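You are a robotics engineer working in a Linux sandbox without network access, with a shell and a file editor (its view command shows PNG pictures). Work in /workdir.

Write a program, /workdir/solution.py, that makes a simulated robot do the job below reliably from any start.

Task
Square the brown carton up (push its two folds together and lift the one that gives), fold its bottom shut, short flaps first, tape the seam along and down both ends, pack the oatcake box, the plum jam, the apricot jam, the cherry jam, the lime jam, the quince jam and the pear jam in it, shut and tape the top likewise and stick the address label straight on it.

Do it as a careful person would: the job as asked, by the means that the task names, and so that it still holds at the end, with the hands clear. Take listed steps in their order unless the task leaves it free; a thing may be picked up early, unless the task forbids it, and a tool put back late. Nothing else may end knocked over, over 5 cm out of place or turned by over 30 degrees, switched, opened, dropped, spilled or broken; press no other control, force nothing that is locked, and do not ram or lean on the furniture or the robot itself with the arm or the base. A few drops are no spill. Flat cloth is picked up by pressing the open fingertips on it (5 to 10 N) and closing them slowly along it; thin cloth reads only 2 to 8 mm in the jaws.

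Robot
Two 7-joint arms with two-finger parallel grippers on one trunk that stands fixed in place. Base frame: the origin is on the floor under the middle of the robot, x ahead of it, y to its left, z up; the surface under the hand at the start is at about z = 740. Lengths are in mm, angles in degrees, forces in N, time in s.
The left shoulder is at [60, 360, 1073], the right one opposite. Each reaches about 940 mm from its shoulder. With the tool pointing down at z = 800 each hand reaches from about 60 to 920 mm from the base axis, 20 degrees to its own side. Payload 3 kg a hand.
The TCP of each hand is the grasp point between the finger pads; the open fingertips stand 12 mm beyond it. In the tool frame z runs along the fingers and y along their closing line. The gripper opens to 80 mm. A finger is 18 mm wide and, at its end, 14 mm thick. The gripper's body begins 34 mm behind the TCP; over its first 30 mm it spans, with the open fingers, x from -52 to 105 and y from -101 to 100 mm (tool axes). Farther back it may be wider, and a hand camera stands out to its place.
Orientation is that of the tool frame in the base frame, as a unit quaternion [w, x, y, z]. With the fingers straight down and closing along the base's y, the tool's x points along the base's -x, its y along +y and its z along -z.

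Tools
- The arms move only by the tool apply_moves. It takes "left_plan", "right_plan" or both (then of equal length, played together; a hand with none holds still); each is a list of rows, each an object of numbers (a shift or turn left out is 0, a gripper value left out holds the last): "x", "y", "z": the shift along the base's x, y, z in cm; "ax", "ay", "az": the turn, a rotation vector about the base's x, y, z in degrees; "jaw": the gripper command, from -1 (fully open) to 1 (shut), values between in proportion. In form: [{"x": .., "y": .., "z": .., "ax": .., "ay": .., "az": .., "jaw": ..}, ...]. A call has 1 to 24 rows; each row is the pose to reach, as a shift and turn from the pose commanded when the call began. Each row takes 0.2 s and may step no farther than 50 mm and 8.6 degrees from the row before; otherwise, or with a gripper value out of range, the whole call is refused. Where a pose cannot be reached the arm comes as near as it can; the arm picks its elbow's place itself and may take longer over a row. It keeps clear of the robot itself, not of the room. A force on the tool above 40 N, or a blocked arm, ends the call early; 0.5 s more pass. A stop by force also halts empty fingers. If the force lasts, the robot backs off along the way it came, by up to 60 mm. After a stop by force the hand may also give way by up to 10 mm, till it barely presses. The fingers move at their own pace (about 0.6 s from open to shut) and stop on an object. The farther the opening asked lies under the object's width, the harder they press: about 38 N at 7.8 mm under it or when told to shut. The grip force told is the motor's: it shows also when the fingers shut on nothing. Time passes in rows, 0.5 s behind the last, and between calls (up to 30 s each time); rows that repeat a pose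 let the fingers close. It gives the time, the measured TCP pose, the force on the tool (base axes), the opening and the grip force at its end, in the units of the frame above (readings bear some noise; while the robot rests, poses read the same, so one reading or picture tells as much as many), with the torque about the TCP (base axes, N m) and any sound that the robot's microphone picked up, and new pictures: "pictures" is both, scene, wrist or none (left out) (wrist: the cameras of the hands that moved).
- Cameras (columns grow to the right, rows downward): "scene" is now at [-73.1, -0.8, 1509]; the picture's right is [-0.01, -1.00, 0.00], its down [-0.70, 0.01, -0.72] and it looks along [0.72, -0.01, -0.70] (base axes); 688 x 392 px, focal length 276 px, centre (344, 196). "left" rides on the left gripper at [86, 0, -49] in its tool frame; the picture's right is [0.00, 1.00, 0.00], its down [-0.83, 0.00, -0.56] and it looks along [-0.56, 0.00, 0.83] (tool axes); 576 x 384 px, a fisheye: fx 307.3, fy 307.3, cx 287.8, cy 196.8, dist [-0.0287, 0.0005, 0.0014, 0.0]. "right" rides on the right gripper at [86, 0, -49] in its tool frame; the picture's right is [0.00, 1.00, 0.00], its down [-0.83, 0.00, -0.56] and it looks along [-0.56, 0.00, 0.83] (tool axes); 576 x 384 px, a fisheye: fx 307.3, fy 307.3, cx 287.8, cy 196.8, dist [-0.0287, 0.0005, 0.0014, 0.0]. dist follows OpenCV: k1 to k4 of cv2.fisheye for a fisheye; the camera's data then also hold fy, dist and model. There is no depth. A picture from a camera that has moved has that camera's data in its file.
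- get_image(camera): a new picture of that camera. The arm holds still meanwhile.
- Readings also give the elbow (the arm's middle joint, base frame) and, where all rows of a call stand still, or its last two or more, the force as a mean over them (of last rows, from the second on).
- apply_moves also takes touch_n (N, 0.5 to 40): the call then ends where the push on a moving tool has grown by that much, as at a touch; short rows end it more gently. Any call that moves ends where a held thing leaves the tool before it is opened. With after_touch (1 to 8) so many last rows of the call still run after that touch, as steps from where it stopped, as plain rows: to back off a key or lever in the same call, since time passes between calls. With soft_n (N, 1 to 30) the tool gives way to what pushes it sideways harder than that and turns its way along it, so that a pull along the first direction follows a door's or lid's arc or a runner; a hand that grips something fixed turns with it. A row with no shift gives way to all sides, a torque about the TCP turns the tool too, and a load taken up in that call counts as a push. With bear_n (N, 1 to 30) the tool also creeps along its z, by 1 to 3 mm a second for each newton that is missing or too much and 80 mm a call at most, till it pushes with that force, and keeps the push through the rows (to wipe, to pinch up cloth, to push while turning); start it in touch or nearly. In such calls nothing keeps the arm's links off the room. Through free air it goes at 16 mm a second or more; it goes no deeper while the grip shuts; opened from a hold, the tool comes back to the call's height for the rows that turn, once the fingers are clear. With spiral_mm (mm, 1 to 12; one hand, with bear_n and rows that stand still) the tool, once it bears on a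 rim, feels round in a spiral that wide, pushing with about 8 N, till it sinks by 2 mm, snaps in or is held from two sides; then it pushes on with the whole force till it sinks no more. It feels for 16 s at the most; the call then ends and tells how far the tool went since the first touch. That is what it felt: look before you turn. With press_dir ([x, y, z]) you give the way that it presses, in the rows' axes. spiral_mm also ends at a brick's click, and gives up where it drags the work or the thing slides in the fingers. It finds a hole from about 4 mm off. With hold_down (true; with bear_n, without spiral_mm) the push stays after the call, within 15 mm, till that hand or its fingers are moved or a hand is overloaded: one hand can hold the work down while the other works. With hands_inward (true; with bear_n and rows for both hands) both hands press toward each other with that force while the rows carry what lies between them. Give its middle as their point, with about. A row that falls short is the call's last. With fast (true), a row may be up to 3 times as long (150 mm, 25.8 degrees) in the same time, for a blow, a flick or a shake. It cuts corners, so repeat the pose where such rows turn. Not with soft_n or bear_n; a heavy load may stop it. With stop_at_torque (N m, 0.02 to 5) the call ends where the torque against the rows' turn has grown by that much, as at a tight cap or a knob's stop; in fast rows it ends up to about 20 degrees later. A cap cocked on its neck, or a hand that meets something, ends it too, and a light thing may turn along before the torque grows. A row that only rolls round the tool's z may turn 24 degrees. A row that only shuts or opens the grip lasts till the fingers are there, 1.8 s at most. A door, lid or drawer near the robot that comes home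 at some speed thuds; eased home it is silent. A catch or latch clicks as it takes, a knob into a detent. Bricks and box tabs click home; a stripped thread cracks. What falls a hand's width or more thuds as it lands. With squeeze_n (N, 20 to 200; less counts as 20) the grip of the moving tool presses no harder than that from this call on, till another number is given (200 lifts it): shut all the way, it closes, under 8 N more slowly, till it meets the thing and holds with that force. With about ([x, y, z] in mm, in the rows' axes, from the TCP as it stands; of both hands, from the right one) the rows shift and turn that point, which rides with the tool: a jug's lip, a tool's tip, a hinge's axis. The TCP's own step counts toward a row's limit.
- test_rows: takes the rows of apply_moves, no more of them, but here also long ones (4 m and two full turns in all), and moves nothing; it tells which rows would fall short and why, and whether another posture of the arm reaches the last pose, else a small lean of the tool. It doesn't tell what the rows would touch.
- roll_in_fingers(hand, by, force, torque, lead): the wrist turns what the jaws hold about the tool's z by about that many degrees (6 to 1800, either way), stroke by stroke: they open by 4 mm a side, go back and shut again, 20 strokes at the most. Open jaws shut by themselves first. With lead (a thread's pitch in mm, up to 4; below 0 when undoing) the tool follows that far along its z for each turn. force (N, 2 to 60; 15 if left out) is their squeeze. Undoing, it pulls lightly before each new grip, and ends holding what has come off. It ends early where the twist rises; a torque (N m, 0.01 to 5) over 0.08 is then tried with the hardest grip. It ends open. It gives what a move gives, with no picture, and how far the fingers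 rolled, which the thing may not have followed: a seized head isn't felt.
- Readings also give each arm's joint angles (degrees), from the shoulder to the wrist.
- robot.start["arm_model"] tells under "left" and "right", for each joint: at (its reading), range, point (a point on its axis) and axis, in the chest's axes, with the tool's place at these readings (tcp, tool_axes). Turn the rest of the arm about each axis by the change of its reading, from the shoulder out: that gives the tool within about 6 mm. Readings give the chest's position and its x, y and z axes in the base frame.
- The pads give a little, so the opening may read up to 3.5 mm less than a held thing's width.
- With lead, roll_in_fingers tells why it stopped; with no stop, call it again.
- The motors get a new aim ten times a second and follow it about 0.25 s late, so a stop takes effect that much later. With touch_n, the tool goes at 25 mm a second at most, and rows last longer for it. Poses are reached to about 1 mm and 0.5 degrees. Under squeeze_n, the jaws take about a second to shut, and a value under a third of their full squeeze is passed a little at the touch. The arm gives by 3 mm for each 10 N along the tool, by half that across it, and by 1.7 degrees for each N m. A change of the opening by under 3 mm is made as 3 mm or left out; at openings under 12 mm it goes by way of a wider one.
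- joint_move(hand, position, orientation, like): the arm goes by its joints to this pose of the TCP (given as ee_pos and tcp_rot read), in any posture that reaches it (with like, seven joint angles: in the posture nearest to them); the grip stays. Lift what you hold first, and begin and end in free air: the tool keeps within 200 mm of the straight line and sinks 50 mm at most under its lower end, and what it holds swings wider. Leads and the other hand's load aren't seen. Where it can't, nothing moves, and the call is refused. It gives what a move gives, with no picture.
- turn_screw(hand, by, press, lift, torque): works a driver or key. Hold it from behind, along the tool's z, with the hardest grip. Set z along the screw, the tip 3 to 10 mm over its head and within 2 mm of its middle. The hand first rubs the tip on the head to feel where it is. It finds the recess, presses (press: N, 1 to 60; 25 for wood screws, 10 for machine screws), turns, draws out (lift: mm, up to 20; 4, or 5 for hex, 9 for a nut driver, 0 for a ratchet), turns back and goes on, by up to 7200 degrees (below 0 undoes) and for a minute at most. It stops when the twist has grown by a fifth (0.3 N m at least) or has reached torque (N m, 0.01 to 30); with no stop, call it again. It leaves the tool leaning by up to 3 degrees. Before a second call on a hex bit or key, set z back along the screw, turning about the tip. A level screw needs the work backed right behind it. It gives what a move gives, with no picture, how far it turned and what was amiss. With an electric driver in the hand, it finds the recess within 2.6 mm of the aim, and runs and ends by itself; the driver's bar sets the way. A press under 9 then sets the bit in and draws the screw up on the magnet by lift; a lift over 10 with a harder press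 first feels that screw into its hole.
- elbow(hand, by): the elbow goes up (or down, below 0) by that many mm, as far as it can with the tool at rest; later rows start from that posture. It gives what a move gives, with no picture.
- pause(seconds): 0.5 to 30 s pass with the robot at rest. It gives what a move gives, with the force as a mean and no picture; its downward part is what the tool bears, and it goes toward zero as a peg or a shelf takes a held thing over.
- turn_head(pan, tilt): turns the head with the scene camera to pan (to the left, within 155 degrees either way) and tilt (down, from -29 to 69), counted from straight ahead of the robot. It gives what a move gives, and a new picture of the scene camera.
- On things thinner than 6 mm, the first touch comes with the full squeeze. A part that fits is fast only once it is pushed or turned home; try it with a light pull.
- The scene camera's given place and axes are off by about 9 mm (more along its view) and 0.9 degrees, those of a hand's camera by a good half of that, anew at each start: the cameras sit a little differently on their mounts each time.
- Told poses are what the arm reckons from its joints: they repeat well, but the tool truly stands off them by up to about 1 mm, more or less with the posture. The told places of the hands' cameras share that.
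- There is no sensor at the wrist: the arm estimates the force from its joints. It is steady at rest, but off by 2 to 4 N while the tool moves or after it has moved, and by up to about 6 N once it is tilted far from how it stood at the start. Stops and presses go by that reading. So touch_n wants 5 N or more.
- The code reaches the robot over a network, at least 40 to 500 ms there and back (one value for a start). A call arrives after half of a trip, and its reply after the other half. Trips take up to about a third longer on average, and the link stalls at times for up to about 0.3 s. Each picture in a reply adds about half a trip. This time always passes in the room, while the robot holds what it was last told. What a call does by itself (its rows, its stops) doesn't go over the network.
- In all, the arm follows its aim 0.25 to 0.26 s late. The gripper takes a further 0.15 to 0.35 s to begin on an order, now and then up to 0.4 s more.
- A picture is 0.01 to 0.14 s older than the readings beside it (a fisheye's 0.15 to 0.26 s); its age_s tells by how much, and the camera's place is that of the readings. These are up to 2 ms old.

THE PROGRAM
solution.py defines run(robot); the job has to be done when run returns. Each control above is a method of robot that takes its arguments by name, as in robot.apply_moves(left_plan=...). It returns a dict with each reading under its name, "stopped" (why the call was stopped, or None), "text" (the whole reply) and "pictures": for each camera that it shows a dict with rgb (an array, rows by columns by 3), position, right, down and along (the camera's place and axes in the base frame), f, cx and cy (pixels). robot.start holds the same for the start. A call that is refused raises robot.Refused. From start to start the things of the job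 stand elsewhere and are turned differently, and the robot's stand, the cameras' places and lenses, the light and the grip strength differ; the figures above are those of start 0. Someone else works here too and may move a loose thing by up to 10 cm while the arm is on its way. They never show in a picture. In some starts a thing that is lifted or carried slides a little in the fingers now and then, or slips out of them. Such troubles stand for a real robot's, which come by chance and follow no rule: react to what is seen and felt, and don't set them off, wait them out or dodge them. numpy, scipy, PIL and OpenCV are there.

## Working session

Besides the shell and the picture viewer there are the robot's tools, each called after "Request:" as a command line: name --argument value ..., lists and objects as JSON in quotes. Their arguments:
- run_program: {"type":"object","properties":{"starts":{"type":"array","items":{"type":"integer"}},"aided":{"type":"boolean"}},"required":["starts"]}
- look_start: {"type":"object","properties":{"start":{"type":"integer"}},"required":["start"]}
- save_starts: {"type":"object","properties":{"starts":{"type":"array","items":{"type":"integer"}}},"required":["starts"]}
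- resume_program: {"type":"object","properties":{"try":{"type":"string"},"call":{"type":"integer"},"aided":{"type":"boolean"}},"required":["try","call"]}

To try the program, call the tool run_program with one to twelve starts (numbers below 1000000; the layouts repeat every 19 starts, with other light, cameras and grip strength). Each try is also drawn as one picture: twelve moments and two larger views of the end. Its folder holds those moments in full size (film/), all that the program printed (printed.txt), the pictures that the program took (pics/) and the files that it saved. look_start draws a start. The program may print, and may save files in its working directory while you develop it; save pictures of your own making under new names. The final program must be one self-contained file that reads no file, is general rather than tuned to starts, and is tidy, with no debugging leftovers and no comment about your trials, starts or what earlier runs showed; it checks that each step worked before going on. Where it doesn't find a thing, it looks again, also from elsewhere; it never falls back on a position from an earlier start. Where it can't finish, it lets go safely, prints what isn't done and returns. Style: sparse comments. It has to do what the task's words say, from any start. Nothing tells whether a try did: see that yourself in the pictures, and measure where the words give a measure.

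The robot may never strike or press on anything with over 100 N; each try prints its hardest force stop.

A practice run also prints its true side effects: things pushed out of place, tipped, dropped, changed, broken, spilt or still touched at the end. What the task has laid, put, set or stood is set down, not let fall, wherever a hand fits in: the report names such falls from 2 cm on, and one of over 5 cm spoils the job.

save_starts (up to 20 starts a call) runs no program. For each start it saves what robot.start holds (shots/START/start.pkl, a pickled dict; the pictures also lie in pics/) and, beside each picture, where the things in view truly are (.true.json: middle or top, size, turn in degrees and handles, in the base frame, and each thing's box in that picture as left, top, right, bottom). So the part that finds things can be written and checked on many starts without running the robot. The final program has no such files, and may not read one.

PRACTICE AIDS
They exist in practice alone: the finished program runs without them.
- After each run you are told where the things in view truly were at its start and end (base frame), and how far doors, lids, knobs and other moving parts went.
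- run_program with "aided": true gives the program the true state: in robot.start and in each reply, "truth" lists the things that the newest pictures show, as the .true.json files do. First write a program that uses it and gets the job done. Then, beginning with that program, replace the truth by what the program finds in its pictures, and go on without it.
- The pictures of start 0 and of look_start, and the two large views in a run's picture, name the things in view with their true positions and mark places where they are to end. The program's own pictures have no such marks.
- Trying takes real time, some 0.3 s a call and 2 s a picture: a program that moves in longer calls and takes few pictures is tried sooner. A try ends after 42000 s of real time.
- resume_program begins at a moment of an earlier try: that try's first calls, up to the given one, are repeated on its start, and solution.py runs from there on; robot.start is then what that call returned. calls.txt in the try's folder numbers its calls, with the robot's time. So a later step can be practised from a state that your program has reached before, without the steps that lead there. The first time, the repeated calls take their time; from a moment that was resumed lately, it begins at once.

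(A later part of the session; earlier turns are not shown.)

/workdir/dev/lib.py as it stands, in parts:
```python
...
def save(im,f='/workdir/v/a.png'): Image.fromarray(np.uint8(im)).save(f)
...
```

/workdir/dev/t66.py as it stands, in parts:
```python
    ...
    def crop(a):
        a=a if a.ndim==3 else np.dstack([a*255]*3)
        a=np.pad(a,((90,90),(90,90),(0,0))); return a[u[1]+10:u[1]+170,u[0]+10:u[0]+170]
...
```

```bash
cd /workdir/src; ls; wc -l *.py; ls /workdir/runs | tail -5
```

```text
dbg.py
go.sh
mk.sh
p1_core.py
p2_view.py
p3_pilot.py
p4_moves.py
p5_carton.py
p6_job.py
x_card.py
x_fall.py
x_fine.py
x_lay.py
x_survey.py
x_tuck.py
x_up.py
   101 dbg.py
   302 p1_core.py
   339 p2_view.py
   199 p3_pilot.py
   229 p4_moves.py
   117 p5_carton.py
   775 p6_job.py
     4 x_card.py
    46 x_fall.py
    12 x_fine.py
    17 x_lay.py
    13 x_survey.py
    34 x_tuck.py
    14 x_up.py
  2202 total
116_start127
116_start129
116_start130
118_start0
122_start0
```

View /workdir/runs/122_start0/poster0.png

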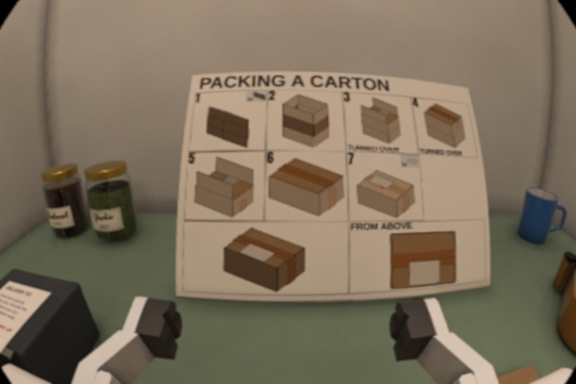

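View /workdir/runs/122_start0/poster1.png

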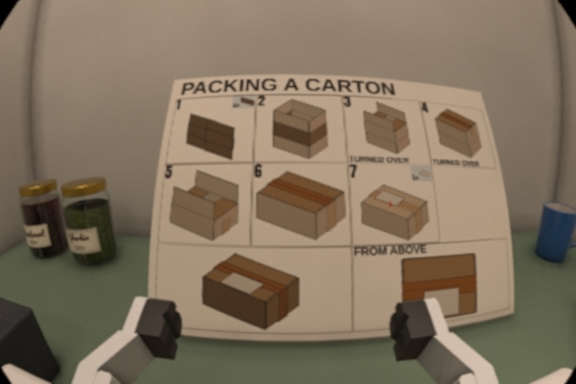

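```bash
cd /workdir; python3 -c "
from PIL import Image
a=Image.open('runs/122_start0/poster1.png').crop((140,70,530,345)).resize((1560,1100),Image.LANCZOS); a.save('v/a.png')"
```

```text
(no output)
```

View /workdir/v/a.png

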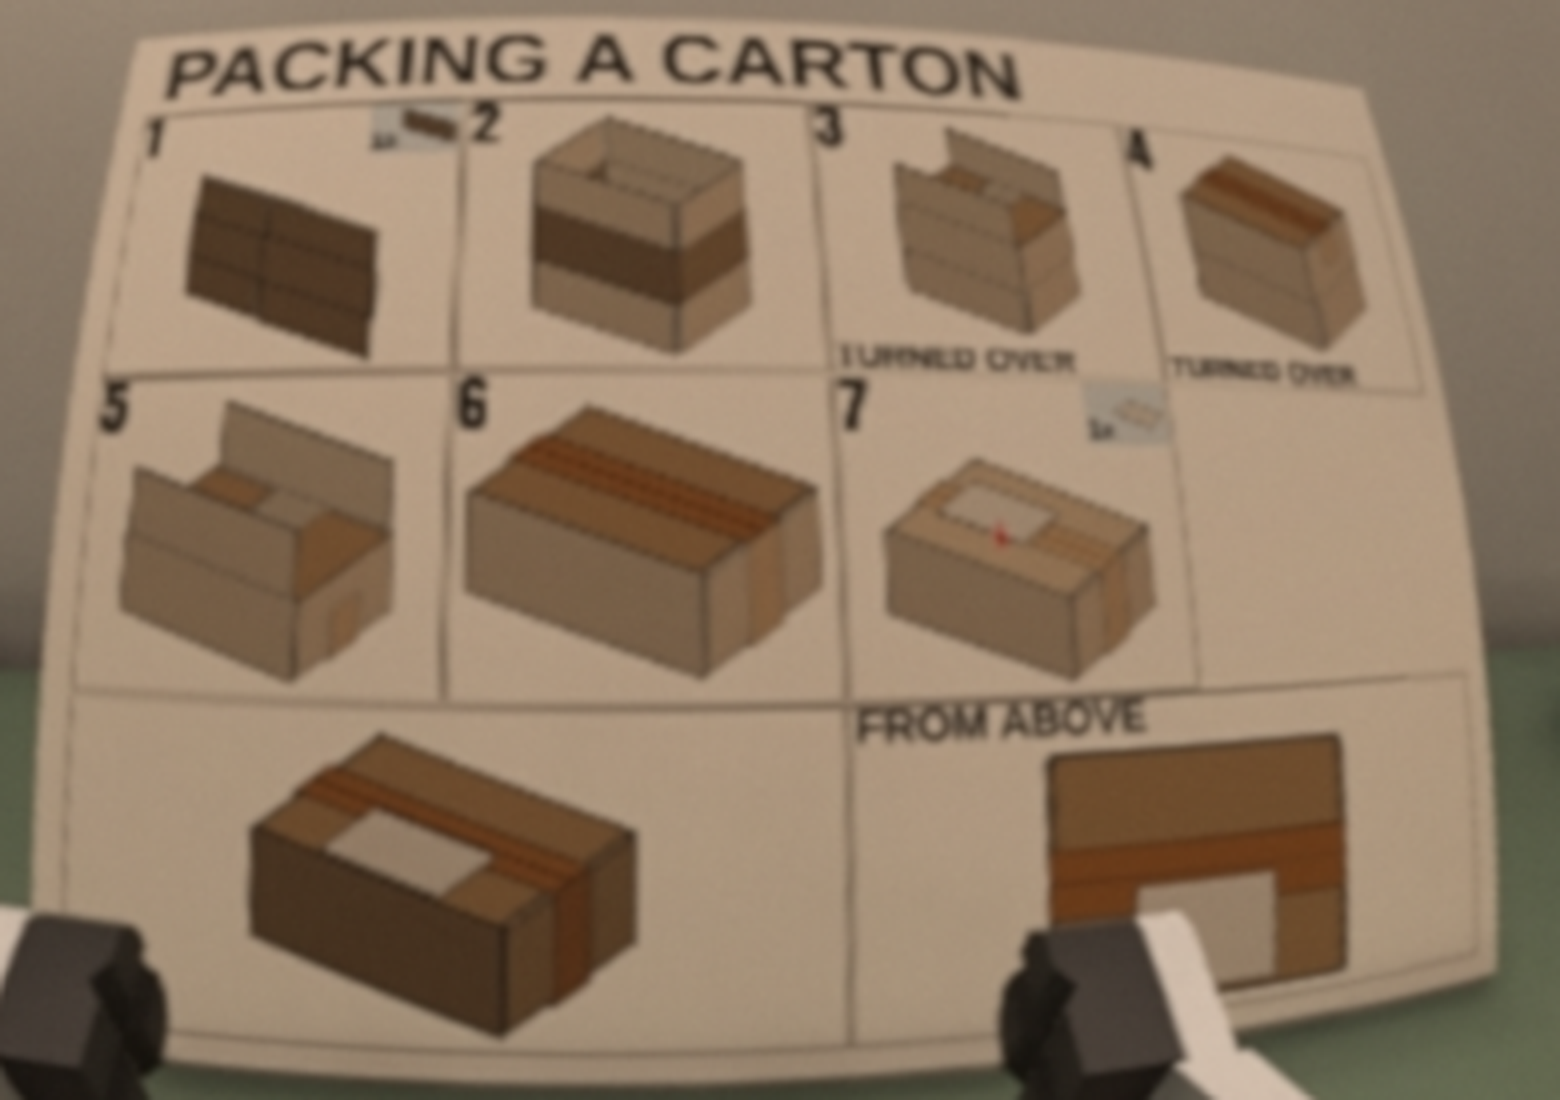

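```bash
cd /workdir/src; cat p6_job.py
```

```text
# ---------------------------------------------------------------- the job

SURVEY = ((20, 300, 1080, 0, 0), (130, 220, 1040, 55, 8), (100, 370, 940, 0, 8),
          (170, 340, 1080, -90, 12), (240, 330, 1020, -170, 8))
CAMERA = vec(86, 0, -49)
SHOULDERS = {h: vec(60, side * 360, 1073) for h, side in SIDES.items()}
TURN_UP = dict(low=TABLE + 88.5, high=TABLE + 135.5, rolls=(30, -60), dips=(12, 12), carry=TABLE + 172)
TURN_OVER = dict(low=TABLE + 107, high=TABLE + 82, rolls=(180, 0), dips=(-12, -3, -.1, -.1, .1, .1, 4, 13), carry=TABLE + 180)
SPREAD, HALF_SHUT, SHUT = [-58, -58, -18, -18], [87, 87, 44, 44], [90] * 4
# Jars at one end of the carton: x, y, the hand's yaw, its pitch on the jar, and the jar's tilt on the way in.
SLOTS = (56, 79, 0, -6, 16), (-56, 79, 180, -6, 16), (0, 72, 180, -12, 0)
TAPING_POSTURE = vec(61, 4, -42, 139, -156, 53, -4)
LOOKS = {BOX: [BOX, FALLEN_BOX], FALLEN_BOX: [BOX, FALLEN_BOX], FALLEN_JAR: [JAR]}
WIDTHS = {JAR: [49], FALLEN_JAR: [49, 63], BOX: [39], FALLEN_BOX: [59], GUN: [22]}
TURNS = {JAR: range(0, 360, 30), FALLEN_JAR: (0, -30, 30), BOX: (0, 180), FALLEN_BOX: (0, 180), GUN: [0]}
PITCHES = 0, 15, -15, 30, -30, 42, -42, -52
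RAISING = [(vec(12, 0, TABLE + 25), Ry(lean) @ Rz(yaw) @ DOWN, opening)
           for opening in (80, 68) for lean, yaw in ((48, 0), (35, 180), (25, 180))]
SHIFTING = [(Rz(yaw) @ vec(-10 * np.sign(pitch), 0, TABLE + 29), Rz(yaw) @ Rx(cant) @ Ry(-pitch) @ DOWN, 80)
            for pitch, cant, yaw in product((0, 20, -20, 35, -35, -50), (0, 12, -12), range(0, 360, 90))]
BY_NECK, BY_TAIL = 14, 28                    # the hand's pitch on the tape gun, to carry it and to drag it


def stretch(hand, p, R):
    """How far the wrist must at least be from the shoulder; 719 is a straight arm."""
    x, y, z = (p - SHOULDERS[hand]) @ R
    return np.hypot(np.hypot(x, y) - 88, z - 210)


def footprint(frame, path):
    """The places on the table over which a hand comes lower than the goods' tops."""
    P = np.concatenate([frame.points(p + hand_points(w) @ R.T) for p, R, w in path])
    return P[P[:, 2] < JAR_TOP + 15] * (1, 1, 0) + UP * TABLE


def floor(frame, length, width):
    return np.array([frame.at(x, y, TABLE) for x in np.linspace(-length, length, 9) for y in np.linspace(-width, width, 9)])


def grasps(kind, pitches, cants=(0,)):
    """Ways to hold a thing, in its own frame."""
    if kind is GUN:
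        return [(vec(-80 * (pitch == BY_TAIL), 0, TABLE + 29), Ry(-pitch) @ DOWN, 56) for pitch in pitches]
    openings = [opening for opening in (80, 64) if opening > WIDTHS[kind][0] + 12]
    yaws = range(0, 360, 10 if kind is JAR else 180)
    return [(Rz(yaw) @ vec(-6 * np.sign(pitch) * (abs(pitch) > 45), 0, kind.top - 3 - np.clip(abs(pitch) - 12, 0, 30) / 6),
             Rz(yaw) @ Rx(cant) @ Ry(-pitch) @ DOWN, opening)
            for opening, pitch, cant, yaw in product(openings, pitches, cants, yaws)]


def capacity(spots, taken, enough):
    """How many more jars fit on some spots once one is taken."""
    for count in range(enough):
        spots = spots[np.linalg.norm(spots - taken, axis=1) > 70]
        if not len(spots):
            return count
        taken = spots[np.linalg.norm(spots - spots.mean(0), axis=1).argmax()]
    return enough


def within_reach(gun):
    """Where a tape gun that lies there has to be drawn, along its handle, before it can be lifted."""
    places = [gun.moved(-d, 0) for d in range(0, 150, 10)]
    return min(places, key=lambda place: max(703, stretch(RIGHT, *place.pose(*grasps(GUN, [BY_NECK])[0])[:2])))


class Job:
    def __init__(self, robot):
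        self.robot, self.bot = robot, Pilot(robot)
        self.green, self.mounts = {}, {h: np.zeros(6) for h in SIDES}
        self.held, self.gun_home, self.views = {}, None, []

    # ---- looking

    def look(self, *hands):
        """Views from hands' cameras. Pictures lag, so the arms first come to rest."""
        self.bot.rest()
        pictures = {h: self.robot.get_image(camera=h)['pictures'][h] for h in hands}
        for h, picture in pictures.items():
            if h not in self.green:
                self.green[h] = table_colour(picture)
        return [View(picture, self.green[h], self.mounts[h]) for h, picture in pictures.items()]

    def survey(self):
        bot = self.bot
        pictures = [self.robot.start['pictures'][h] for h in SIDES]
        bot.table, bot.half_width = find_table([View(p, table_colour(p), np.zeros(6)) for p in pictures])
        views = {h: [] for h in SIDES}
        for shift in (0, 0, 0, 0, 0), (20, -70, 50, 25, 0), (-20, 40, 30, -25, 0):
            for x, y, z, yaw, pitch in np.add(SURVEY, shift):
                bot.travel({h: [(vec(x, s * y, z), Rz(s * yaw) @ Ry(pitch) @ DOWN, 80)] for h, s in SIDES.items()}, bot.table)
                for h, view in zip(SIDES, self.look(*SIDES)):
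                    views[h].append(view)
            if self.take_stock(views):
                return self.settle()
        raise Trouble('not all things are in sight')

    def take_stock(self, views):
        """Finds the things of the job in both hands' views. Tells whether all are there."""
        bot, every = self.bot, views[LEFT] + views[RIGHT]
        area = bot.table.moved(300, 0), 760, 1240
        self.box, self.label, self.gun, self.carton = (Thing(k, k.search(every, *area)[0][1]) for k in (BOX, LABEL, GUN, FLAT))
        bot.things = [self.box, self.label, self.gun, self.carton]

        def lids():
            found = JAR.search(every, bot.table.moved(230, 0), 500, 1200, count=12)
            return [Frame(f.x, f.y, 0) for score, f in found if score > JAR.least and bot.gap(f.at(0, 0, TABLE)) > 12]

        self.mounts = calibrate(views, lids()[:6])
        bot.table, bot.half_width = find_table(every)
        jars = [Thing(JAR, f) for f in (JAR.fit(every, f) for f in lids()) if f][:6]
        frames = [thing.kind.fit(every, thing.frame) for thing in bot.things]
        if len(jars) < 6 or None in frames:
            return False
        for thing, frame in zip(bot.things, frames):
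            thing.frame = frame
        self.goods = [self.box] + name_jams(every, jars)
        bot.things += jars
        return True

    def settle(self):
        x = self.bot.table.x + 92
        y = -3 - .6 * (x - 620)
        spare = np.clip(y - self.bot.table.y + self.bot.half_width - 475, 0, 25)
        self.work = Frame(x, y - spare, -6 - spare / 6)

    def sightings(self, kind, thing, views, size):
        """Places near a thing's last one that look like a kind and are not taken, as (score, frame)."""
        return [(score, f) for score, f in kind.search(views, thing.frame, size + 160, size + 160, count=4)
                if score > kind.least and f.distance(thing.frame) < size / 2 and self.bot.gap(f.at(0, 0, kind.top - 15), thing) > 5]

    def refind(self, thing, views, size=260, kinds=None):
        """Finds a thing at or near its last place. Tells whether it was found."""
        for kind in kinds or LOOKS.get(thing.kind, [thing.kind]):
            for place in [thing.frame] * (kind is GUN) + [f for _, f in self.sightings(kind, thing, views, size)]:
                frame = kind.fit(views, place)
                if frame and (kind is not BOX or plain_top(views, frame)):
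                    thing.become(kind, frame)
                    return True
        return False

    def find_fallen(self, jar, views):
        others = [thing for thing in self.bot.things if thing is not jar]
        for score, frame in self.sightings(FALLEN_JAR, jar, [view.without(others) for view in views], 400):
            if score > JAR.search(views, frame, 120, 120)[0][0]:
                jar.become(FALLEN_JAR, frame)
                return True
        return False

    def look_at(self, hand, frame, z, back, yaw):
        self.bot.travel({hand: [(vec(min(frame.x - back, 760), np.clip(frame.y, -380, 440), z), Rz(yaw) @ DOWN, 80)]})
        return self.look(hand)

    def look_for(self, hand, thing):
        """Looks for a thing from several sides. A fallen jar is stood up; the box may stay on its side."""
        for post in 2 * [(960, 50, 0), (1040, 110, 30), (1040, 110, -30)]:
            views = self.look_at(hand, thing.frame, *post)
            if thing.kind in (JAR, FALLEN_JAR) and self.find_fallen(thing, views):
                if self.find_fallen(thing, self.look_at(hand, thing.frame, 960, 0, 0)) and self.stand_up(hand, thing):
                    return
            elif self.refind(thing, views, 400):
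                return
        raise Trouble(f'the {thing.name} is not to be found')

    def inspect(self, shape, angles):
        """Looks at the carton from its ends and finds its place and the angles of its shape."""
        for higher in 0, 90, 150:
            z = max(shape(angles)[..., 2].max() + 110, TABLE + 290) + higher
            posts = {h: self.carton.frame.pose((0, side * 250, z), crosswise(side, 14)) for h, side in SIDES.items()}
            self.bot.travel({h: [(np.clip(p, (0, -330, 0), (760, 400, 2000)), R, 80)] for h, (p, R) in posts.items()})
            self.views = self.look(*SIDES)
            frame, found, match = self.fit_carton(shape, angles, range(0, 139, 6) if shape is lying else range(-72, 91, 6))
            if match > .45:
                self.carton.frame, self.carton.blocks = frame, bounds(shape(found))
                return found
        raise Trouble('the carton is not as it should be')

    def fit_carton(self, shape, angles, choices=()):
        return fit_carton(self.views, self.carton.frame, shape, angles, choices)

    # ---- picking and placing

    def choose(self, hand, options, thing):
        """The best of some (frame, grasp) pairs for a hand, or None."""
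        bot, ranked = self.bot, []
        for rank, (frame, grasp) in enumerate(options):
            p, R, opening = frame.pose(*grasp)
            room = min(bot.room_along(hand, [(p + UP * z, R) for z in (0, 20, 50, 100)], opening=opening, skip=thing),
                       (p + BODY @ R.T)[:, 2].min() - TABLE - 10)
            twist = abs(lean_and_yaw(hand, R) - lean_and_yaw(hand, bot.aim[hand][1]))[2]
            if room > 2 and stretch(hand, p, R) < 716:
                ranked.append((min(room, 20) - max(0, stretch(hand, p, R) - 670) / 3 - twist / 25
                               - norm(lean_and_yaw(hand, R)[:2]) / 3 + opening / 4, rank))
        best = [options[rank] for _, rank in sorted(ranked, reverse=True)[:16]]
        for first_try in True, False:
            for frame, grasp in best:
                if bot.plan(hand, [frame.pose(*offset(grasp, 0, 0, z)) for z in (45, 0, 45)]).margin > 5:
                    return frame, grasp
            if best and first_try:
                bot.draw_back(hand)
        return None

    def pick(self, hand, thing, pitches, cants=(0,), lift=88):
        """Looks at a thing from close by and takes it. Tells if there was a way to."""
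        bot = self.bot
        for _ in range(6):
            choice = self.choose(hand, [(thing.frame, g) for g in grasps(thing.kind, pitches, cants)], thing)
            if choice is None:
                return False
            kind, (planned, grasp) = thing.kind, choice
            bot.travel({hand: [offset(grasp, 0, 0, z) for z in (45, 0, 45)]}, planned)
            height = max(45, 94 - grasp[1][2] @ CAMERA) + 60 * (BY_TAIL in pitches)
            bot.glide({hand: planned.pose(*offset(grasp[:2], 0, 0, height))})
            if not self.refind(thing, self.look(hand)):
                self.look_for(hand, thing)
                continue
            if thing.kind is not GUN:
                thing.frame = thing.frame.moved(0, 0, wrap(planned.yaw - thing.frame.yaw) if thing.kind is JAR
                                                else 180 * round(wrap(planned.yaw - thing.frame.yaw) / 180))
            if thing.kind is kind and thing.frame.distance(planned) < 10 and abs(wrap(thing.frame.yaw - planned.yaw)) < 8:
                if self.take(hand, thing, grasp, lift):
                    return True
        raise Trouble(f'the {thing.name} cannot be picked up')

    def take(self, hand, thing, grasp, lift=88):
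        bot = self.bot
        widths, squeeze = vec(*WIDTHS[thing.kind]), 200 if thing.kind is GUN else 20
        bot.play({hand: [offset(grasp, 0, 0, 30)]}, thing.frame)
        if bot.feel(hand, thing.frame.at(*grasp[0]), 9) or abs(bot.grip(hand, 0, squeeze_n=squeeze) - widths).min() > 6:
            bot.grip(hand, grasp[2])
            bot.shift({hand: UP * 45}, step=20)
            return False
        bot.things.remove(thing)
        closing = grasp[1][:, 1]
        grasp = grasp[0], turn(np.degrees(np.cross(closing, unit(closing * (1, 1, 0))))) @ grasp[1], grasp[2]
        self.held[hand] = thing, grasp
        bot.load[hand] = (thing.corners() - grasp[0]) @ grasp[1]
        bot.shift({hand: UP * lift}, step=16)
        return True

    def put(self, hand, frame, pose, way, play, clear, blind):
        """Lowers what a hand holds by some offsets from a pose till it stands, and lets go. Tells if there was room."""
        bot = self.bot
        over = offset(pose[:2], *way[0][:2], clear)
        bot.travel({hand: [over, pose[:2], over]}, frame)
        if blind:
            bot.play({hand: [offset(over, 0, 0, -blind)]}, frame, step=12, rest=1)
        bot.feel(hand, frame.points(pose[0] + way), 14 if self.held[hand][0] is self.gun else 7)
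        if bot.pose(hand)[0][2] > pose[0][2] + 18:
            bot.play({hand: [over]}, frame, step=20)
            return False
        self.let_go(hand, play, clear)
        return True

    def let_go(self, hand, play, clear):
        bot = self.bot
        bot.grip(hand, min(80, bot.width(hand) + play))
        del self.held[hand]
        bot.load[hand] = np.zeros((0, 3))
        bot.shift({hand: UP * 30}, step=12)
        bot.shift({hand: UP * (clear - 25)})

    def put_on_table(self, hand, *zones):
        """Stands what a hand holds outside the first zone that leaves a place, else where it came from.
        Tells if it has moved."""
        thing, grasp = self.held[hand]
        home = thing.frame
        for places in chain(*(self.free_places(hand, thing, zone) for zone in zones), [[home]]):
            places = [f.moved(0, 0, yaw) for f in places for yaw in TURNS[thing.kind]]
            while choice := self.choose(hand, [(f, (*grasp[:2], self.bot.width(hand) + 18)) for f in places], thing):
                if self.put(hand, choice[0], grasp, [-3 * UP], 14, 88, 0):
                    thing.frame = choice[0]
                    self.bot.things.append(thing)
                    return thing.frame.distance(home) > 1
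                places = [f for f in places if f.distance(choice[0]) > 70]
        raise Trouble(f'no place for the {thing.name}')

    def stand_up(self, hand, jar):
        """Stands a fallen jar up, or else lays it where there is room for that. Tells if it stands."""
        for left in 3, 2, 1, 0:
            raising = self.choose(hand, [(jar.frame, g) for g in RAISING], jar)
< truncated lines 282-461 >
...       for count in range(waiting, -1, -1):
            yield [f for f in apart if left[f] == count][:9]

    # ---- the steps

    def begin(self, legs, *args, hands=SIDES, like=None, frame=None):
        """Travels to where a manoeuvre on the carton starts; gives its legs, ready to play."""
        legs = {h: legs(SIDES[h], *args) for h in hands}
        self.bot.travel({h: sum(legs[h], []) for h in hands}, frame or self.carton.frame, like)
        return [dict(zip(hands, leg)) for leg in zip(*legs.values())]

    def back_out(self):
        for shift in (0, 10, 25), (0, 20, 15), (0, 0, 100):
            with suppress(Stopped):
                self.bot.shift({h: vec(*shift) * (1, side, 1) for h, side in SIDES.items()}, self.carton.frame, step=12)

    def perform(self, legs, *args, steps):
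        """Plays a manoeuvre of both hands, and backs out of it if they are stopped."""
        try:
            for leg, step in zip(self.begin(legs, *args), steps):
                with suppress(Slipped):
                    self.bot.play(leg, self.carton.frame, step=step, degrees=8, rest=2)
        except Stopped:
            self.back_out()

    def square(self, angle=0):
        """Opens the carton, from the angle at which its walls stand, till it stays square."""
        for left in 4, 3, 2, 1, 0:
            if abs(angle - 90) < 14:
                return
            require(left, 'the carton does not stay square')
            try:
                self.open_out(0 if angle < 6 else min(angle, 80))
            except Stopped:
                self.back_out()
            angle = self.inspect(lying, [85])[0]

    def open_out(self, angle):
        """Opens the carton well past square, since its creases spring back."""
        bot = self.bot
        for last_try in False, False, True:
            frame, slide = self.carton.frame, self.best_slide(angle)
            self.make_room(self.squaring_zone(angle, slide))
            down, meet, lift, let_go, *_ = self.begin(opening_legs, angle, slide)
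            bot.play(down, frame, step=20)
            if angle or last_try or lies_flat_at(self.look(*SIDES), frame):
                break
            self.inspect(lying, [0])
            self.look_over()
        bot.play(meet, frame, step=8)
        bot.play(lift, frame, step=5, degrees=4, rest=2)
        self.carton.frame = self.squared(angle, slide)
        sunk = bot.press({RIGHT: -UP}, lambda: bot.force(RIGHT)[2], 9, 2, 12)
        over, to_stop, back = ({RIGHT: leg} for leg in opening_legs(-1, angle, slide, sunk)[4:])
        bot.play({LEFT: let_go[LEFT]}, frame, step=25)
        bot.play(over, frame, step=6, rest=1)
        with suppress(Stopped):
            bot.play(to_stop, frame, step=5, touch_n=10)
        bot.play(back, frame, step=10)

    def tumble(self, how, shape, angles):
        """Takes the carton between both hands, turns it and sets it down at the work place."""
        bot = self.bot
        for _ in range(3):
            frame = self.carton.frame
            self.make_room(self.tumbling_zone(frame, how))
            with suppress(Stopped):
                over, near, meet, carry, release, away = self.begin(
                    lambda side: tumbling_legs(side, frame, self.work, **how), frame=BASE)
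                bot.play(over, step=30)
                bot.play(near, step=10)
                bot.play(meet, step=4)
                bot.play({h: [clasp(side, frame, how['low'], how['rolls'][0], how['dips'][0])] for h, side in SIDES.items()},
                         step=3, rest=2)
                if (bot.force(LEFT) - bot.force(RIGHT)) @ frame.R[:, 1] / 2 > 9:
                    break
            self.back_out()
            found = self.inspect(shape, angles)
            if shape is lying:
                self.square(found[0])
        else:
            raise Trouble('the hands get no hold on the carton')
        bot.play(carry, step=14, degrees=6)
        self.carton.frame = self.work
        try:
            bot.play(release, step=3)
            bot.play(away)
        except Stopped:
            self.back_out()

    def shut(self, shape, rim, angles):
        """Folds the short flaps in, then the long ones over them, creasing each so that it stays."""
        creased = False
        for _ in range(9):
            angles = self.inspect(shape, angles)
            short, long = min(angles[:2]), min(angles[2:])
            if creased and short > 70 and long > 35:
                return
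            creased = short > 70 and long > 23
            if creased:
                self.perform(crease_long_legs, rim, steps=(40, 8, 10, 30))
                angles = HALF_SHUT
            elif short > 35:
                self.perform(tuck_legs, rim, steps=(40, 8, 40, 40, 8, 20))
                angles = [85, 85, 33, 33]
            else:
                self.perform(crease_short_legs, rim, short - 2, steps=(40, 12, 25))
                angles = [50, 50, *angles[2:]]
        raise Trouble('the flaps do not stay folded')

    def tape(self, shape, rim):
        angles = HALF_SHUT
        for _ in range(2):
            if self.carton.frame.distance(self.work) > 10 or abs(self.carton.frame.yaw - self.work.yaw) > 2.5:
                self.tumble(dict(low=rim - 20, high=rim - 20, rolls=(0, 0), dips=(12, 12), carry=rim - 20), shape, angles)
                self.inspect(shape, angles)
            self.run_tape(shape, rim)
            angles = self.inspect(shape, SHUT)
            if min(angles[2:]) > 78 and tape_gaps(self.views, self.carton.frame, rim + LID) == 0:
                return
        raise Trouble('the tape does not hold the seam')

    def run_tape(self, shape, rim):
        bot, frame = self.bot, self.carton.frame

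        def path(leans):
            return [GUN_HANGS] + [frame.pose(*w) for w in sum(taping_legs(rim + LID, *leans), [])]

        def leans_from(postures):
            def margin(leans):
                return bot.trace(RIGHT, postures, densify(path(leans)))[1].max()

            weak, least = ramp(bot.squeeze(RIGHT), 34, 24), (18, -66)
            enough = min(10, max(0, margin(least) - 6))
            options = product(np.arange(36 + 14 * weak, 20, -5), np.arange(-66 - 9 * weak, -65, 3))
            return next((leans for leans in options if margin(leans) > enough), least)

        def get_ready():
            self.take_gun()
            behind, push, off = self.begin(trimming_legs, hands=[LEFT], frame=BASE)
            bot.travel({RIGHT: path(leans_from(bot.postures(RIGHT, *GUN_HANGS)))}, like=TAPING_POSTURE)
            leans = leans_from(bot.joints(RIGHT)[None])
            bot.play(behind, step=25)
            bot.play(push, step=8, rest=2)
            bot.play(off, step=25)
            bot.load[RIGHT] = (self.gun.corners() - self.held[RIGHT][1][0]) @ GUN_HOLD
            bot.play({RIGHT: taping_legs(rim + LID, *leans)[0]}, frame, step=25)
            return leans

        leans = self.handle(RIGHT, get_ready)
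        down, meet, up = ({RIGHT: leg} for leg in taping_legs(rim + LID, *leans)[1:4])
        near, shut, ease, aside, back, lower, stay, rise, leave = self.begin(hold_legs, rim, hands=[LEFT])
        bot.play(near, frame)
        bot.play(shut, frame, rest=2)
        self.carton.blocks = bounds(shape(SHUT))
        bot.play(down, frame, step=25, rest=2)
        tare = bot.force(RIGHT)[2]
        bot.play(meet, frame, step=4, rest=2)
        bot.play(up, frame, step=5, degrees=3, rest=2)
        sink = bot.press({RIGHT: -UP}, lambda: bot.force(RIGHT)[2] - tare, 9, 5.6, 10)
        first, second, corner, end, cut, away = ({RIGHT: leg} for leg in taping_legs(rim + LID, *leans, sink)[4:])
        bot.play(first, frame, step=8, rest=2)
        bot.play(ease, frame, step=4)
        bot.play(aside, frame)
        bot.play(second, frame, step=8, degrees=4, rest=2)
        bot.play(back, frame)
        bot.play(lower, frame)
        bot.play(stay, frame, step=5, rest=2)
        bot.play(corner, frame, step=5, rest=2)
        bot.play(end, frame, step=5, rest=2)
        bot.play(cut, frame, step=8, degrees=3)
        bot.play(rise, frame)
        bot.mind_elbow(LEFT, leave[LEFT], frame)
        bot.play(leave, frame)
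        self.handle(RIGHT, lambda: RIGHT in self.held and bot.play(away, frame))
        self.return_gun()

    def spread(self):
        """Bends the top flaps outward, so that the hands fit in."""
        self.make_room(floor(self.work, 135, 205))
        angles = [0] * 4
        for _ in range(6):
            angles = self.inspect(TOP_UP, angles)
            if max(angles[:2]) > -42:
                self.perform(spread_short_legs, steps=(25, 10, 25))
                angles = [*SPREAD[:2], *angles[2:]]
            elif max(angles[2:]) > -11:
                self.perform(spread_long_legs, steps=(25, 10, 25))
                angles = SPREAD
            else:
                return
        raise Trouble('the top flaps do not stay open')

    def pack(self):
        """The box goes in the middle, and three jars at each end."""
        slots = {side: list(SLOTS) for side in SIDES.values()}
        for thing in self.goods:
            hand = self.hand_for(thing)
            side = SIDES[hand] if slots[SIDES[hand]] else -SIDES[hand]
            x, *slot = (28, 0, 0, 0, 0) if thing is self.box else slots[side].pop(0)
            require(any(self.handle(hand, lambda: self.stow(hand, thing, side, x + dx, *slot)) for dx in (0, -4, 4)),
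                    f'the {thing.name} does not go in')

    def stow(self, hand, thing, side, x, y, yaw, pitch, tilt):
        bot, frame = self.bot, self.carton.frame
        self.fetch(hand, thing, pitch)
        if thing is self.box:
            pose, way = (vec(x, y, thing.kind.top + 1), DOWN), [-3 * UP]
        else:
            lean = Rx(side * 10) @ Rz(yaw) @ Ry(-tilt)
            foot = vec(x, side * y, TABLE + 8 + 25 * norm(lean[2, :2]))
            pose = foot + lean @ UP * (self.held[hand][1][0][2] - TABLE), lean @ Ry(-pitch) @ DOWN
            # A tilted jar is not pressed down, or its foot slides. The middle one goes in where there is most room.
            way = [UP] if tilt else [(0, side * (WIDTHS[self.box.kind][0] / 2 - 37), 14), (0, 0, 14), -3 * UP]
        stowed = self.put(hand, frame, pose, way, 7, 190, 120)
        if stowed:
            bot.travel({hand: [(vec(0, SIDES[hand] * 250, TABLE + 290), DOWN, 80)]}, frame)
        else:
            self.put_on_table(hand, floor(frame, 110, 200))
            self.inspect(TOP_UP, SPREAD)
        return stowed

    def peel_label(self):
        bot = self.bot
        near, scoop, peel, lift = peeling_legs()
        for _ in range(4):
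            planned = self.label.frame = Frame(self.label.frame.x, self.label.frame.y, wrap(self.label.frame.yaw, 180, bot.table.yaw))
            bot.travel({LEFT: [(*w, 26) for w in near + scoop + lift]}, planned)
            bot.play({LEFT: near}, planned)
            if not self.refind(self.label, self.look(LEFT)):
                self.look_for(LEFT, self.label)
            elif self.label.frame.distance(planned) < 10:
                frame = self.label.frame.moved(0, 0, 180 * round((planned.yaw - self.label.frame.yaw) / 180))
                with suppress(Stopped):
                    bot.play({LEFT: scoop}, frame, step=5, rest=1)
                    bot.grip(LEFT, 0, squeeze_n=20)
                with suppress(Slipped):
                    bot.play({LEFT: peel}, frame, step=4)
                bot.play({LEFT: lift}, frame, step=15)
                if not self.refind(self.label, self.look(LEFT)):
                    return
        raise Trouble('the label does not come off its stand')

    def lay_label(self):
        bot, frame = self.bot, self.carton.frame
        bot.load[LEFT] = np.array([(0, 0, 110)])
        _, over, pin, unpin = self.begin(pinning_legs, hands=[RIGHT])
        near, lay, off, away = self.begin(labelling_legs, hands=[LEFT])
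        bot.play(near, frame, step=15, rest=3)
        with suppress(Slipped):
            bot.play(lay, frame, step=6, rest=1)
        bot.load[LEFT] = np.zeros((0, 3))
        bot.play(over, frame, step=20)
        bot.play(pin, frame, step=5, rest=2)
        bot.grip(LEFT, 12)
        bot.play(off, frame, step=5)
        bot.play(away, frame, step=15)
        bot.play(unpin, frame, step=20)

    def stick_label(self):
        bot = self.bot
        self.peel_label()
        for _ in range(3):
            self.lay_label()
            if place := self.find_stuck_label():
                break
        require(place, 'the label is not on the carton')
        spots = [(vec(x, 0, RIM + LID + 12), Rz(90 * np.sign(place.yaw)).T @ crosswise(-1, 0), 30) for x in (-38, 0, 38)]
        bot.travel({RIGHT: [offset(w, 0, 0, z) for w in spots for z in (30, 0)]}, place)
        for spot in spots:
            bot.play({RIGHT: [offset(spot, 0, 0, 12)]}, place)
            require(bot.feel(RIGHT, place.at(*spot[0]) - 6 * UP, 7), 'the label is not pressed on')
            bot.shift({RIGHT: 14 * UP}, step=10)
        place = self.find_stuck_label()
        require(place and abs(wrap(place.yaw - self.carton.frame.yaw, 90)) < 8, 'the label is not straight')

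    def find_stuck_label(self):
        self.inspect(TOP_UP, SHUT)
        return STUCK_LABEL.fit(self.views, STUCK_LABEL.search(self.views, self.carton.frame, 260, 320)[0][1])

    def steps(self):
        return (('looking round', self.survey),
                ('squaring the carton', self.square),
                ('standing it bottom up', lambda: self.tumble(TURN_UP, lying, [85])),
                ('shutting the bottom', lambda: self.shut(BOTTOM_UP, HIGH_RIM, [0] * 4)),
                ('taping the bottom', lambda: self.tape(BOTTOM_UP, HIGH_RIM)),
                ('turning it over', lambda: self.tumble(TURN_OVER, BOTTOM_UP, SHUT)),
                ('spreading the top flaps', self.spread),
                ('packing', self.pack),
                ('shutting the top', lambda: self.shut(TOP_UP, RIM, SPREAD)),
                ('taping the top', lambda: self.tape(TOP_UP, RIM)),
                ('sticking the label on', self.stick_label),
                ('drawing the hands back', self.look_over))

    def give_up(self):
        """Sets down what the hands hold and draws them back."""
        def set_down(hand):
            self.put_on_table(hand, *[floor(self.work, 110, 200)] * (self.held[hand][0] is not self.gun))

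        for hand, act in [*product(self.held, [set_down]), *product(SIDES, [self.bot.draw_back])]:
            with suppress(Trouble, self.robot.Refused):
                act(hand)


def run(robot):
    job = Job(robot)
    names, steps = zip(*job.steps())
    for i, step in enumerate(steps):
        try:
            step()
        except Exception as trouble:
            print(f'Stopped: {trouble}. Not done:', ', '.join(names[i:]))
            job.give_up()
            return
    print('The carton is packed, taped and labelled.')
```

```bash
cd /workdir/src; sed -n 278,465p p6_job.py
```

```text
    def stand_up(self, hand, jar):
        """Stands a fallen jar up, or else lays it where there is room for that. Tells if it stands."""
        for left in 3, 2, 1, 0:
            raising = self.choose(hand, [(jar.frame, g) for g in RAISING], jar)
            if raising or not (left and self.thin_out(jar.frame, 100)):
                break
        choice = raising or self.choose(hand, [(jar.frame, g) for g in SHIFTING], jar)
        require(choice, f'the {jar.name} has fallen out of reach')
        _, R, opening = grasp = choice[1]
        self.bot.travel({hand: [offset(grasp, 0, 0, z) for z in (60, 0, 60)]}, jar.frame)
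        if not self.take(hand, jar, grasp):
            return False
        zone = floor(self.work, 110, 200)
        if raising:
            jar.become(JAR, jar.frame)
            self.held[hand] = jar, (vec(0, 0, TABLE + 44), Ry(-90) @ R, opening)
        else:
            zone = np.r_[zone, floor(self.bot.table.moved(200, SIDES[hand] * (self.bot.half_width - 35)), 200, 35)]
        self.put_on_table(hand, zone)
        return bool(raising)

    def handle(self, hand, errand):
        """Does an errand with a thing in the hand, and begins anew when that slips out."""
        lost = None
        for _ in range(5):
            try:
                if lost:
                    self.look_for(hand, lost)
                return errand()
            except Slipped:
                require(hand in self.held, 'a hand lost its hold')
                lost, _ = self.held.pop(hand)
                self.bot.load[hand] = np.zeros((0, 3))
                self.bot.grip(hand, 80)
                lost.frame = Frame(*self.bot.pose(hand)[0][:2], lost.frame.yaw)
                self.bot.things.append(lost)
        raise Trouble('things keep slipping out of the fingers')

    def look_over(self):
        """Makes sure of where the loose things are now."""
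        self.bot.travel({h: [(vec(40, s * 310, 1050), DOWN, 80)] for h, s in SIDES.items()}, self.bot.table)
        views = dict(zip(SIDES, self.look(*SIDES)))
        for thing in self.bot.things:
            seen, known = [views[self.hand_for(thing)]], thing.frame
            if thing is not self.carton and not thing.kind.fit(seen, known):
                if self.refind(thing, seen, kinds=[thing.kind]) and thing.frame.distance(known) < 15:
                    thing.frame = known

    def hand_for(self, thing):
        return LEFT if thing.frame.y > self.work.y else RIGHT

    def squared(self, angle, slide):
        """Where the carton will lie when it has been opened from an angle."""
        return self.carton.frame.moved(*slide).moved(0, 25 * (1 - cos(angle)) - 47)

    def squaring_paths(self, angle, slide):
        """Both hands' waypoints for opening the carton and for standing it up."""
        return {h: [self.carton.frame.pose(*w) for w in sum(opening_legs(side, angle, slide), [])]
                + sum(tumbling_legs(side, self.squared(angle, slide), self.work, **TURN_UP), [])
                for h, side in SIDES.items()}

    def best_slide(self, angle):
        """How the carton should slide while it is opened, so that the hands reach it and keep off the tools."""
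        def cost(slide):
            paths = self.squaring_paths(angle, slide)
            P = footprint(BASE, paths[LEFT] + paths[RIGHT])
            from_edge = self.bot.table.local(self.squared(angle, slide).origin)[0]
            wrists = self.bot.table.local(np.array([p - 295 * R[:, 2] for p, R, _ in paths[LEFT] + paths[RIGHT]]))
            return (max([695] + [stretch(h, *w[:2]) for h in SIDES for w in paths[h]]) + norm(slide) / 100
                    + max(0, abs(wrists[:, 1]).max() + (55 if angle else 15) - self.bot.half_width)
                    + max(0, 20 - min(thing.gap(P).min() for thing in (self.gun, self.label))) + max(0, 115 - from_edge))

        if angle > 30 or cost((0, 0, 0)) < 698:
            return 0, 0, 0
        return min(product((0, -35, -70), (30, 0, -30, -60, -90, -120), vec(0, -.5, -1) * self.carton.frame.yaw), key=cost)

    def squaring_zone(self, angle, slide):
        P = [footprint(BASE, path) for path in self.squaring_paths(angle, slide).values()]
        return np.concatenate(P + [floor(self.carton.frame, 136, 130 + 85 * cos(angle)), floor(self.work, 95, 130),
                                   floor(self.squared(angle, slide), 136, 130)])

    def tumbling_zone(self, start, how):
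        P = [footprint(BASE, sum(tumbling_legs(side, start, self.work, **how), [])) for side in SIDES.values()]
        return np.concatenate(P + [floor(self.work, 95, 130)])

    def gun_zone(self):
        near, home = within_reach(self.gun.frame), self.gun_home or self.gun.frame
        drags = [footprint(place, grasps(GUN, [BY_TAIL])) for place in (near, home) if near.distance(home) > 5]
        return np.concatenate([footprint(near, grasps(GUN, [BY_NECK])), *drags])

    def loose(self):
        return [t for t in self.goods if t in self.bot.things]

    def stand_aside(self, thing, zone):
        """Moves a thing out of a zone, if possible to where it may stay till it is packed."""
        hand = self.hand_for(thing)
        later = [self.gun_zone(), self.tumbling_zone(self.work, TURN_OVER)]
        if self.box in self.loose() and thing is not self.box:
            later += [footprint(self.box.frame, grasps(self.box.kind, [0]))]

        def errand():
            return ((self.pick(hand, thing, PITCHES) or self.pick(hand, thing, (0, 30, -30, 42, -42, -50), (-14, 14)))
                    and self.put_on_table(hand, np.concatenate([zone, *later]), zone))

        return self.handle(hand, errand)

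    def make_room(self, zone):
        """Stands goods aside that are in a zone, or that will be hard to reach."""
        moved = False
        for _ in range(14):
            awkward = [t for t in self.loose()
                       if t.gap(zone).min() < 18 or norm((t.frame.origin - SHOULDERS[self.hand_for(t)])[:2]) > 790]
            if any(self.stand_aside(thing, zone) for thing in awkward):
                moved = True
            elif moved:
                self.look_over()
                moved = False
            else:
                break
        require(all(t.gap(zone).min() > -10 for t in self.loose()), 'there is no room to work in')

    def thin_out(self, place, size):
        """Stands one of the goods that are nearest to a place aside. Tells if it could."""
        near = [t for t in self.loose() if t.kind is not FALLEN_JAR and t.frame.distance(place) < 200]
        return any(self.stand_aside(t, floor(place, size, size)) for t in sorted(near, key=lambda t: t.frame.distance(place))[:3])

    def fetch(self, hand, thing, pitch):
        """Picks a thing up as it has to be held for packing; first moves it or a neighbour if need be."""
        for left in 4, 3, 2, 1, 0:
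            if self.pick(hand, thing, (pitch,)):
                return
            require(left and self.thin_out(thing.frame, 50), f'the {thing.name} is out of reach')

    def drag_gun(self, goal):
        """Slides the tape gun by its tail to a place that depends on where it lies."""
        require(self.pick(RIGHT, self.gun, [BY_TAIL], lift=0), 'the tape gun is out of reach')
        self.gun_home = self.gun_home or self.gun.frame
        place = goal(self.gun.frame)
        self.bot.play({RIGHT: [self.held[RIGHT][1][:2]]}, place, step=10)
        self.let_go(RIGHT, 14, 88)
        self.gun.frame = place
        self.bot.things.append(self.gun)

    def take_gun(self):
        for _ in range(3):
            self.make_room(self.gun_zone())
            if within_reach(self.gun.frame).distance(self.gun.frame):
                self.handle(RIGHT, lambda: self.drag_gun(within_reach))
            if self.pick(RIGHT, self.gun, [BY_NECK]):
                self.gun_home = self.gun_home or self.gun.frame
                return
        raise Trouble('the tape gun is out of reach')

    def return_gun(self):
        def errand():
            if RIGHT not in self.held:
                self.take_gun()
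            self.gun.frame = within_reach(self.gun_home)
            self.put_on_table(RIGHT)

        self.handle(RIGHT, errand)
        if self.gun.frame.distance(self.gun_home) > 32:
            self.handle(RIGHT, lambda: self.drag_gun(lambda _: self.gun_home))

    def free_places(self, hand, thing, keep_free):
        """Batches of places for a thing on one hand's side. The first leave room for others that have to move."""
        bot, merits, foot = self.bot, {}, thing.corners()[::2]
        yaws = {JAR: [0], FALLEN_JAR: [180]}.get(thing.kind, (0, 45, 90, 135))
        for x, y, yaw in product(np.arange(35, 420, 12), np.arange(bot.half_width - 48, -100, -12), yaws):
            frame = bot.table.moved(x, SIDES[hand] * y, yaw)
            reach = norm((frame.origin - SHOULDERS[hand])[:2])
            if reach < 780 and (frame.y > self.work.y) == (hand == LEFT):
                spare = Thing(thing.kind, frame).gap(keep_free).min()
                room = min(bot.gap(frame.points(foot)).min(), bot.table.local(frame.points(foot))[:, 0].min() + 10)
                if spare > 22 and room > 10 and bot.gap(frame.at(0, 0, TABLE + 130)) > 60:
                    merits[frame] = min(room, 40) + min(spare, 40) / 2 - max(0, reach - 750) / 2 - frame.distance(thing.frame) / 25
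        waiting = sum(self.hand_for(t) == hand and t.gap(keep_free).min() < 18 for t in self.loose())
        spots = np.array([f.origin for f in merits])
        left = {f: capacity(spots, f.origin, waiting) for f in merits}
        apart = []
        for f in sorted(merits, key=lambda f: (left[f], merits[f]), reverse=True):
            if all(f.distance(g) > 30 for g in apart):
                apart.append(f)
        for count in range(waiting, -1, -1):
            yield [f for f in apart if left[f] == count][:9]

    # ---- the steps
```

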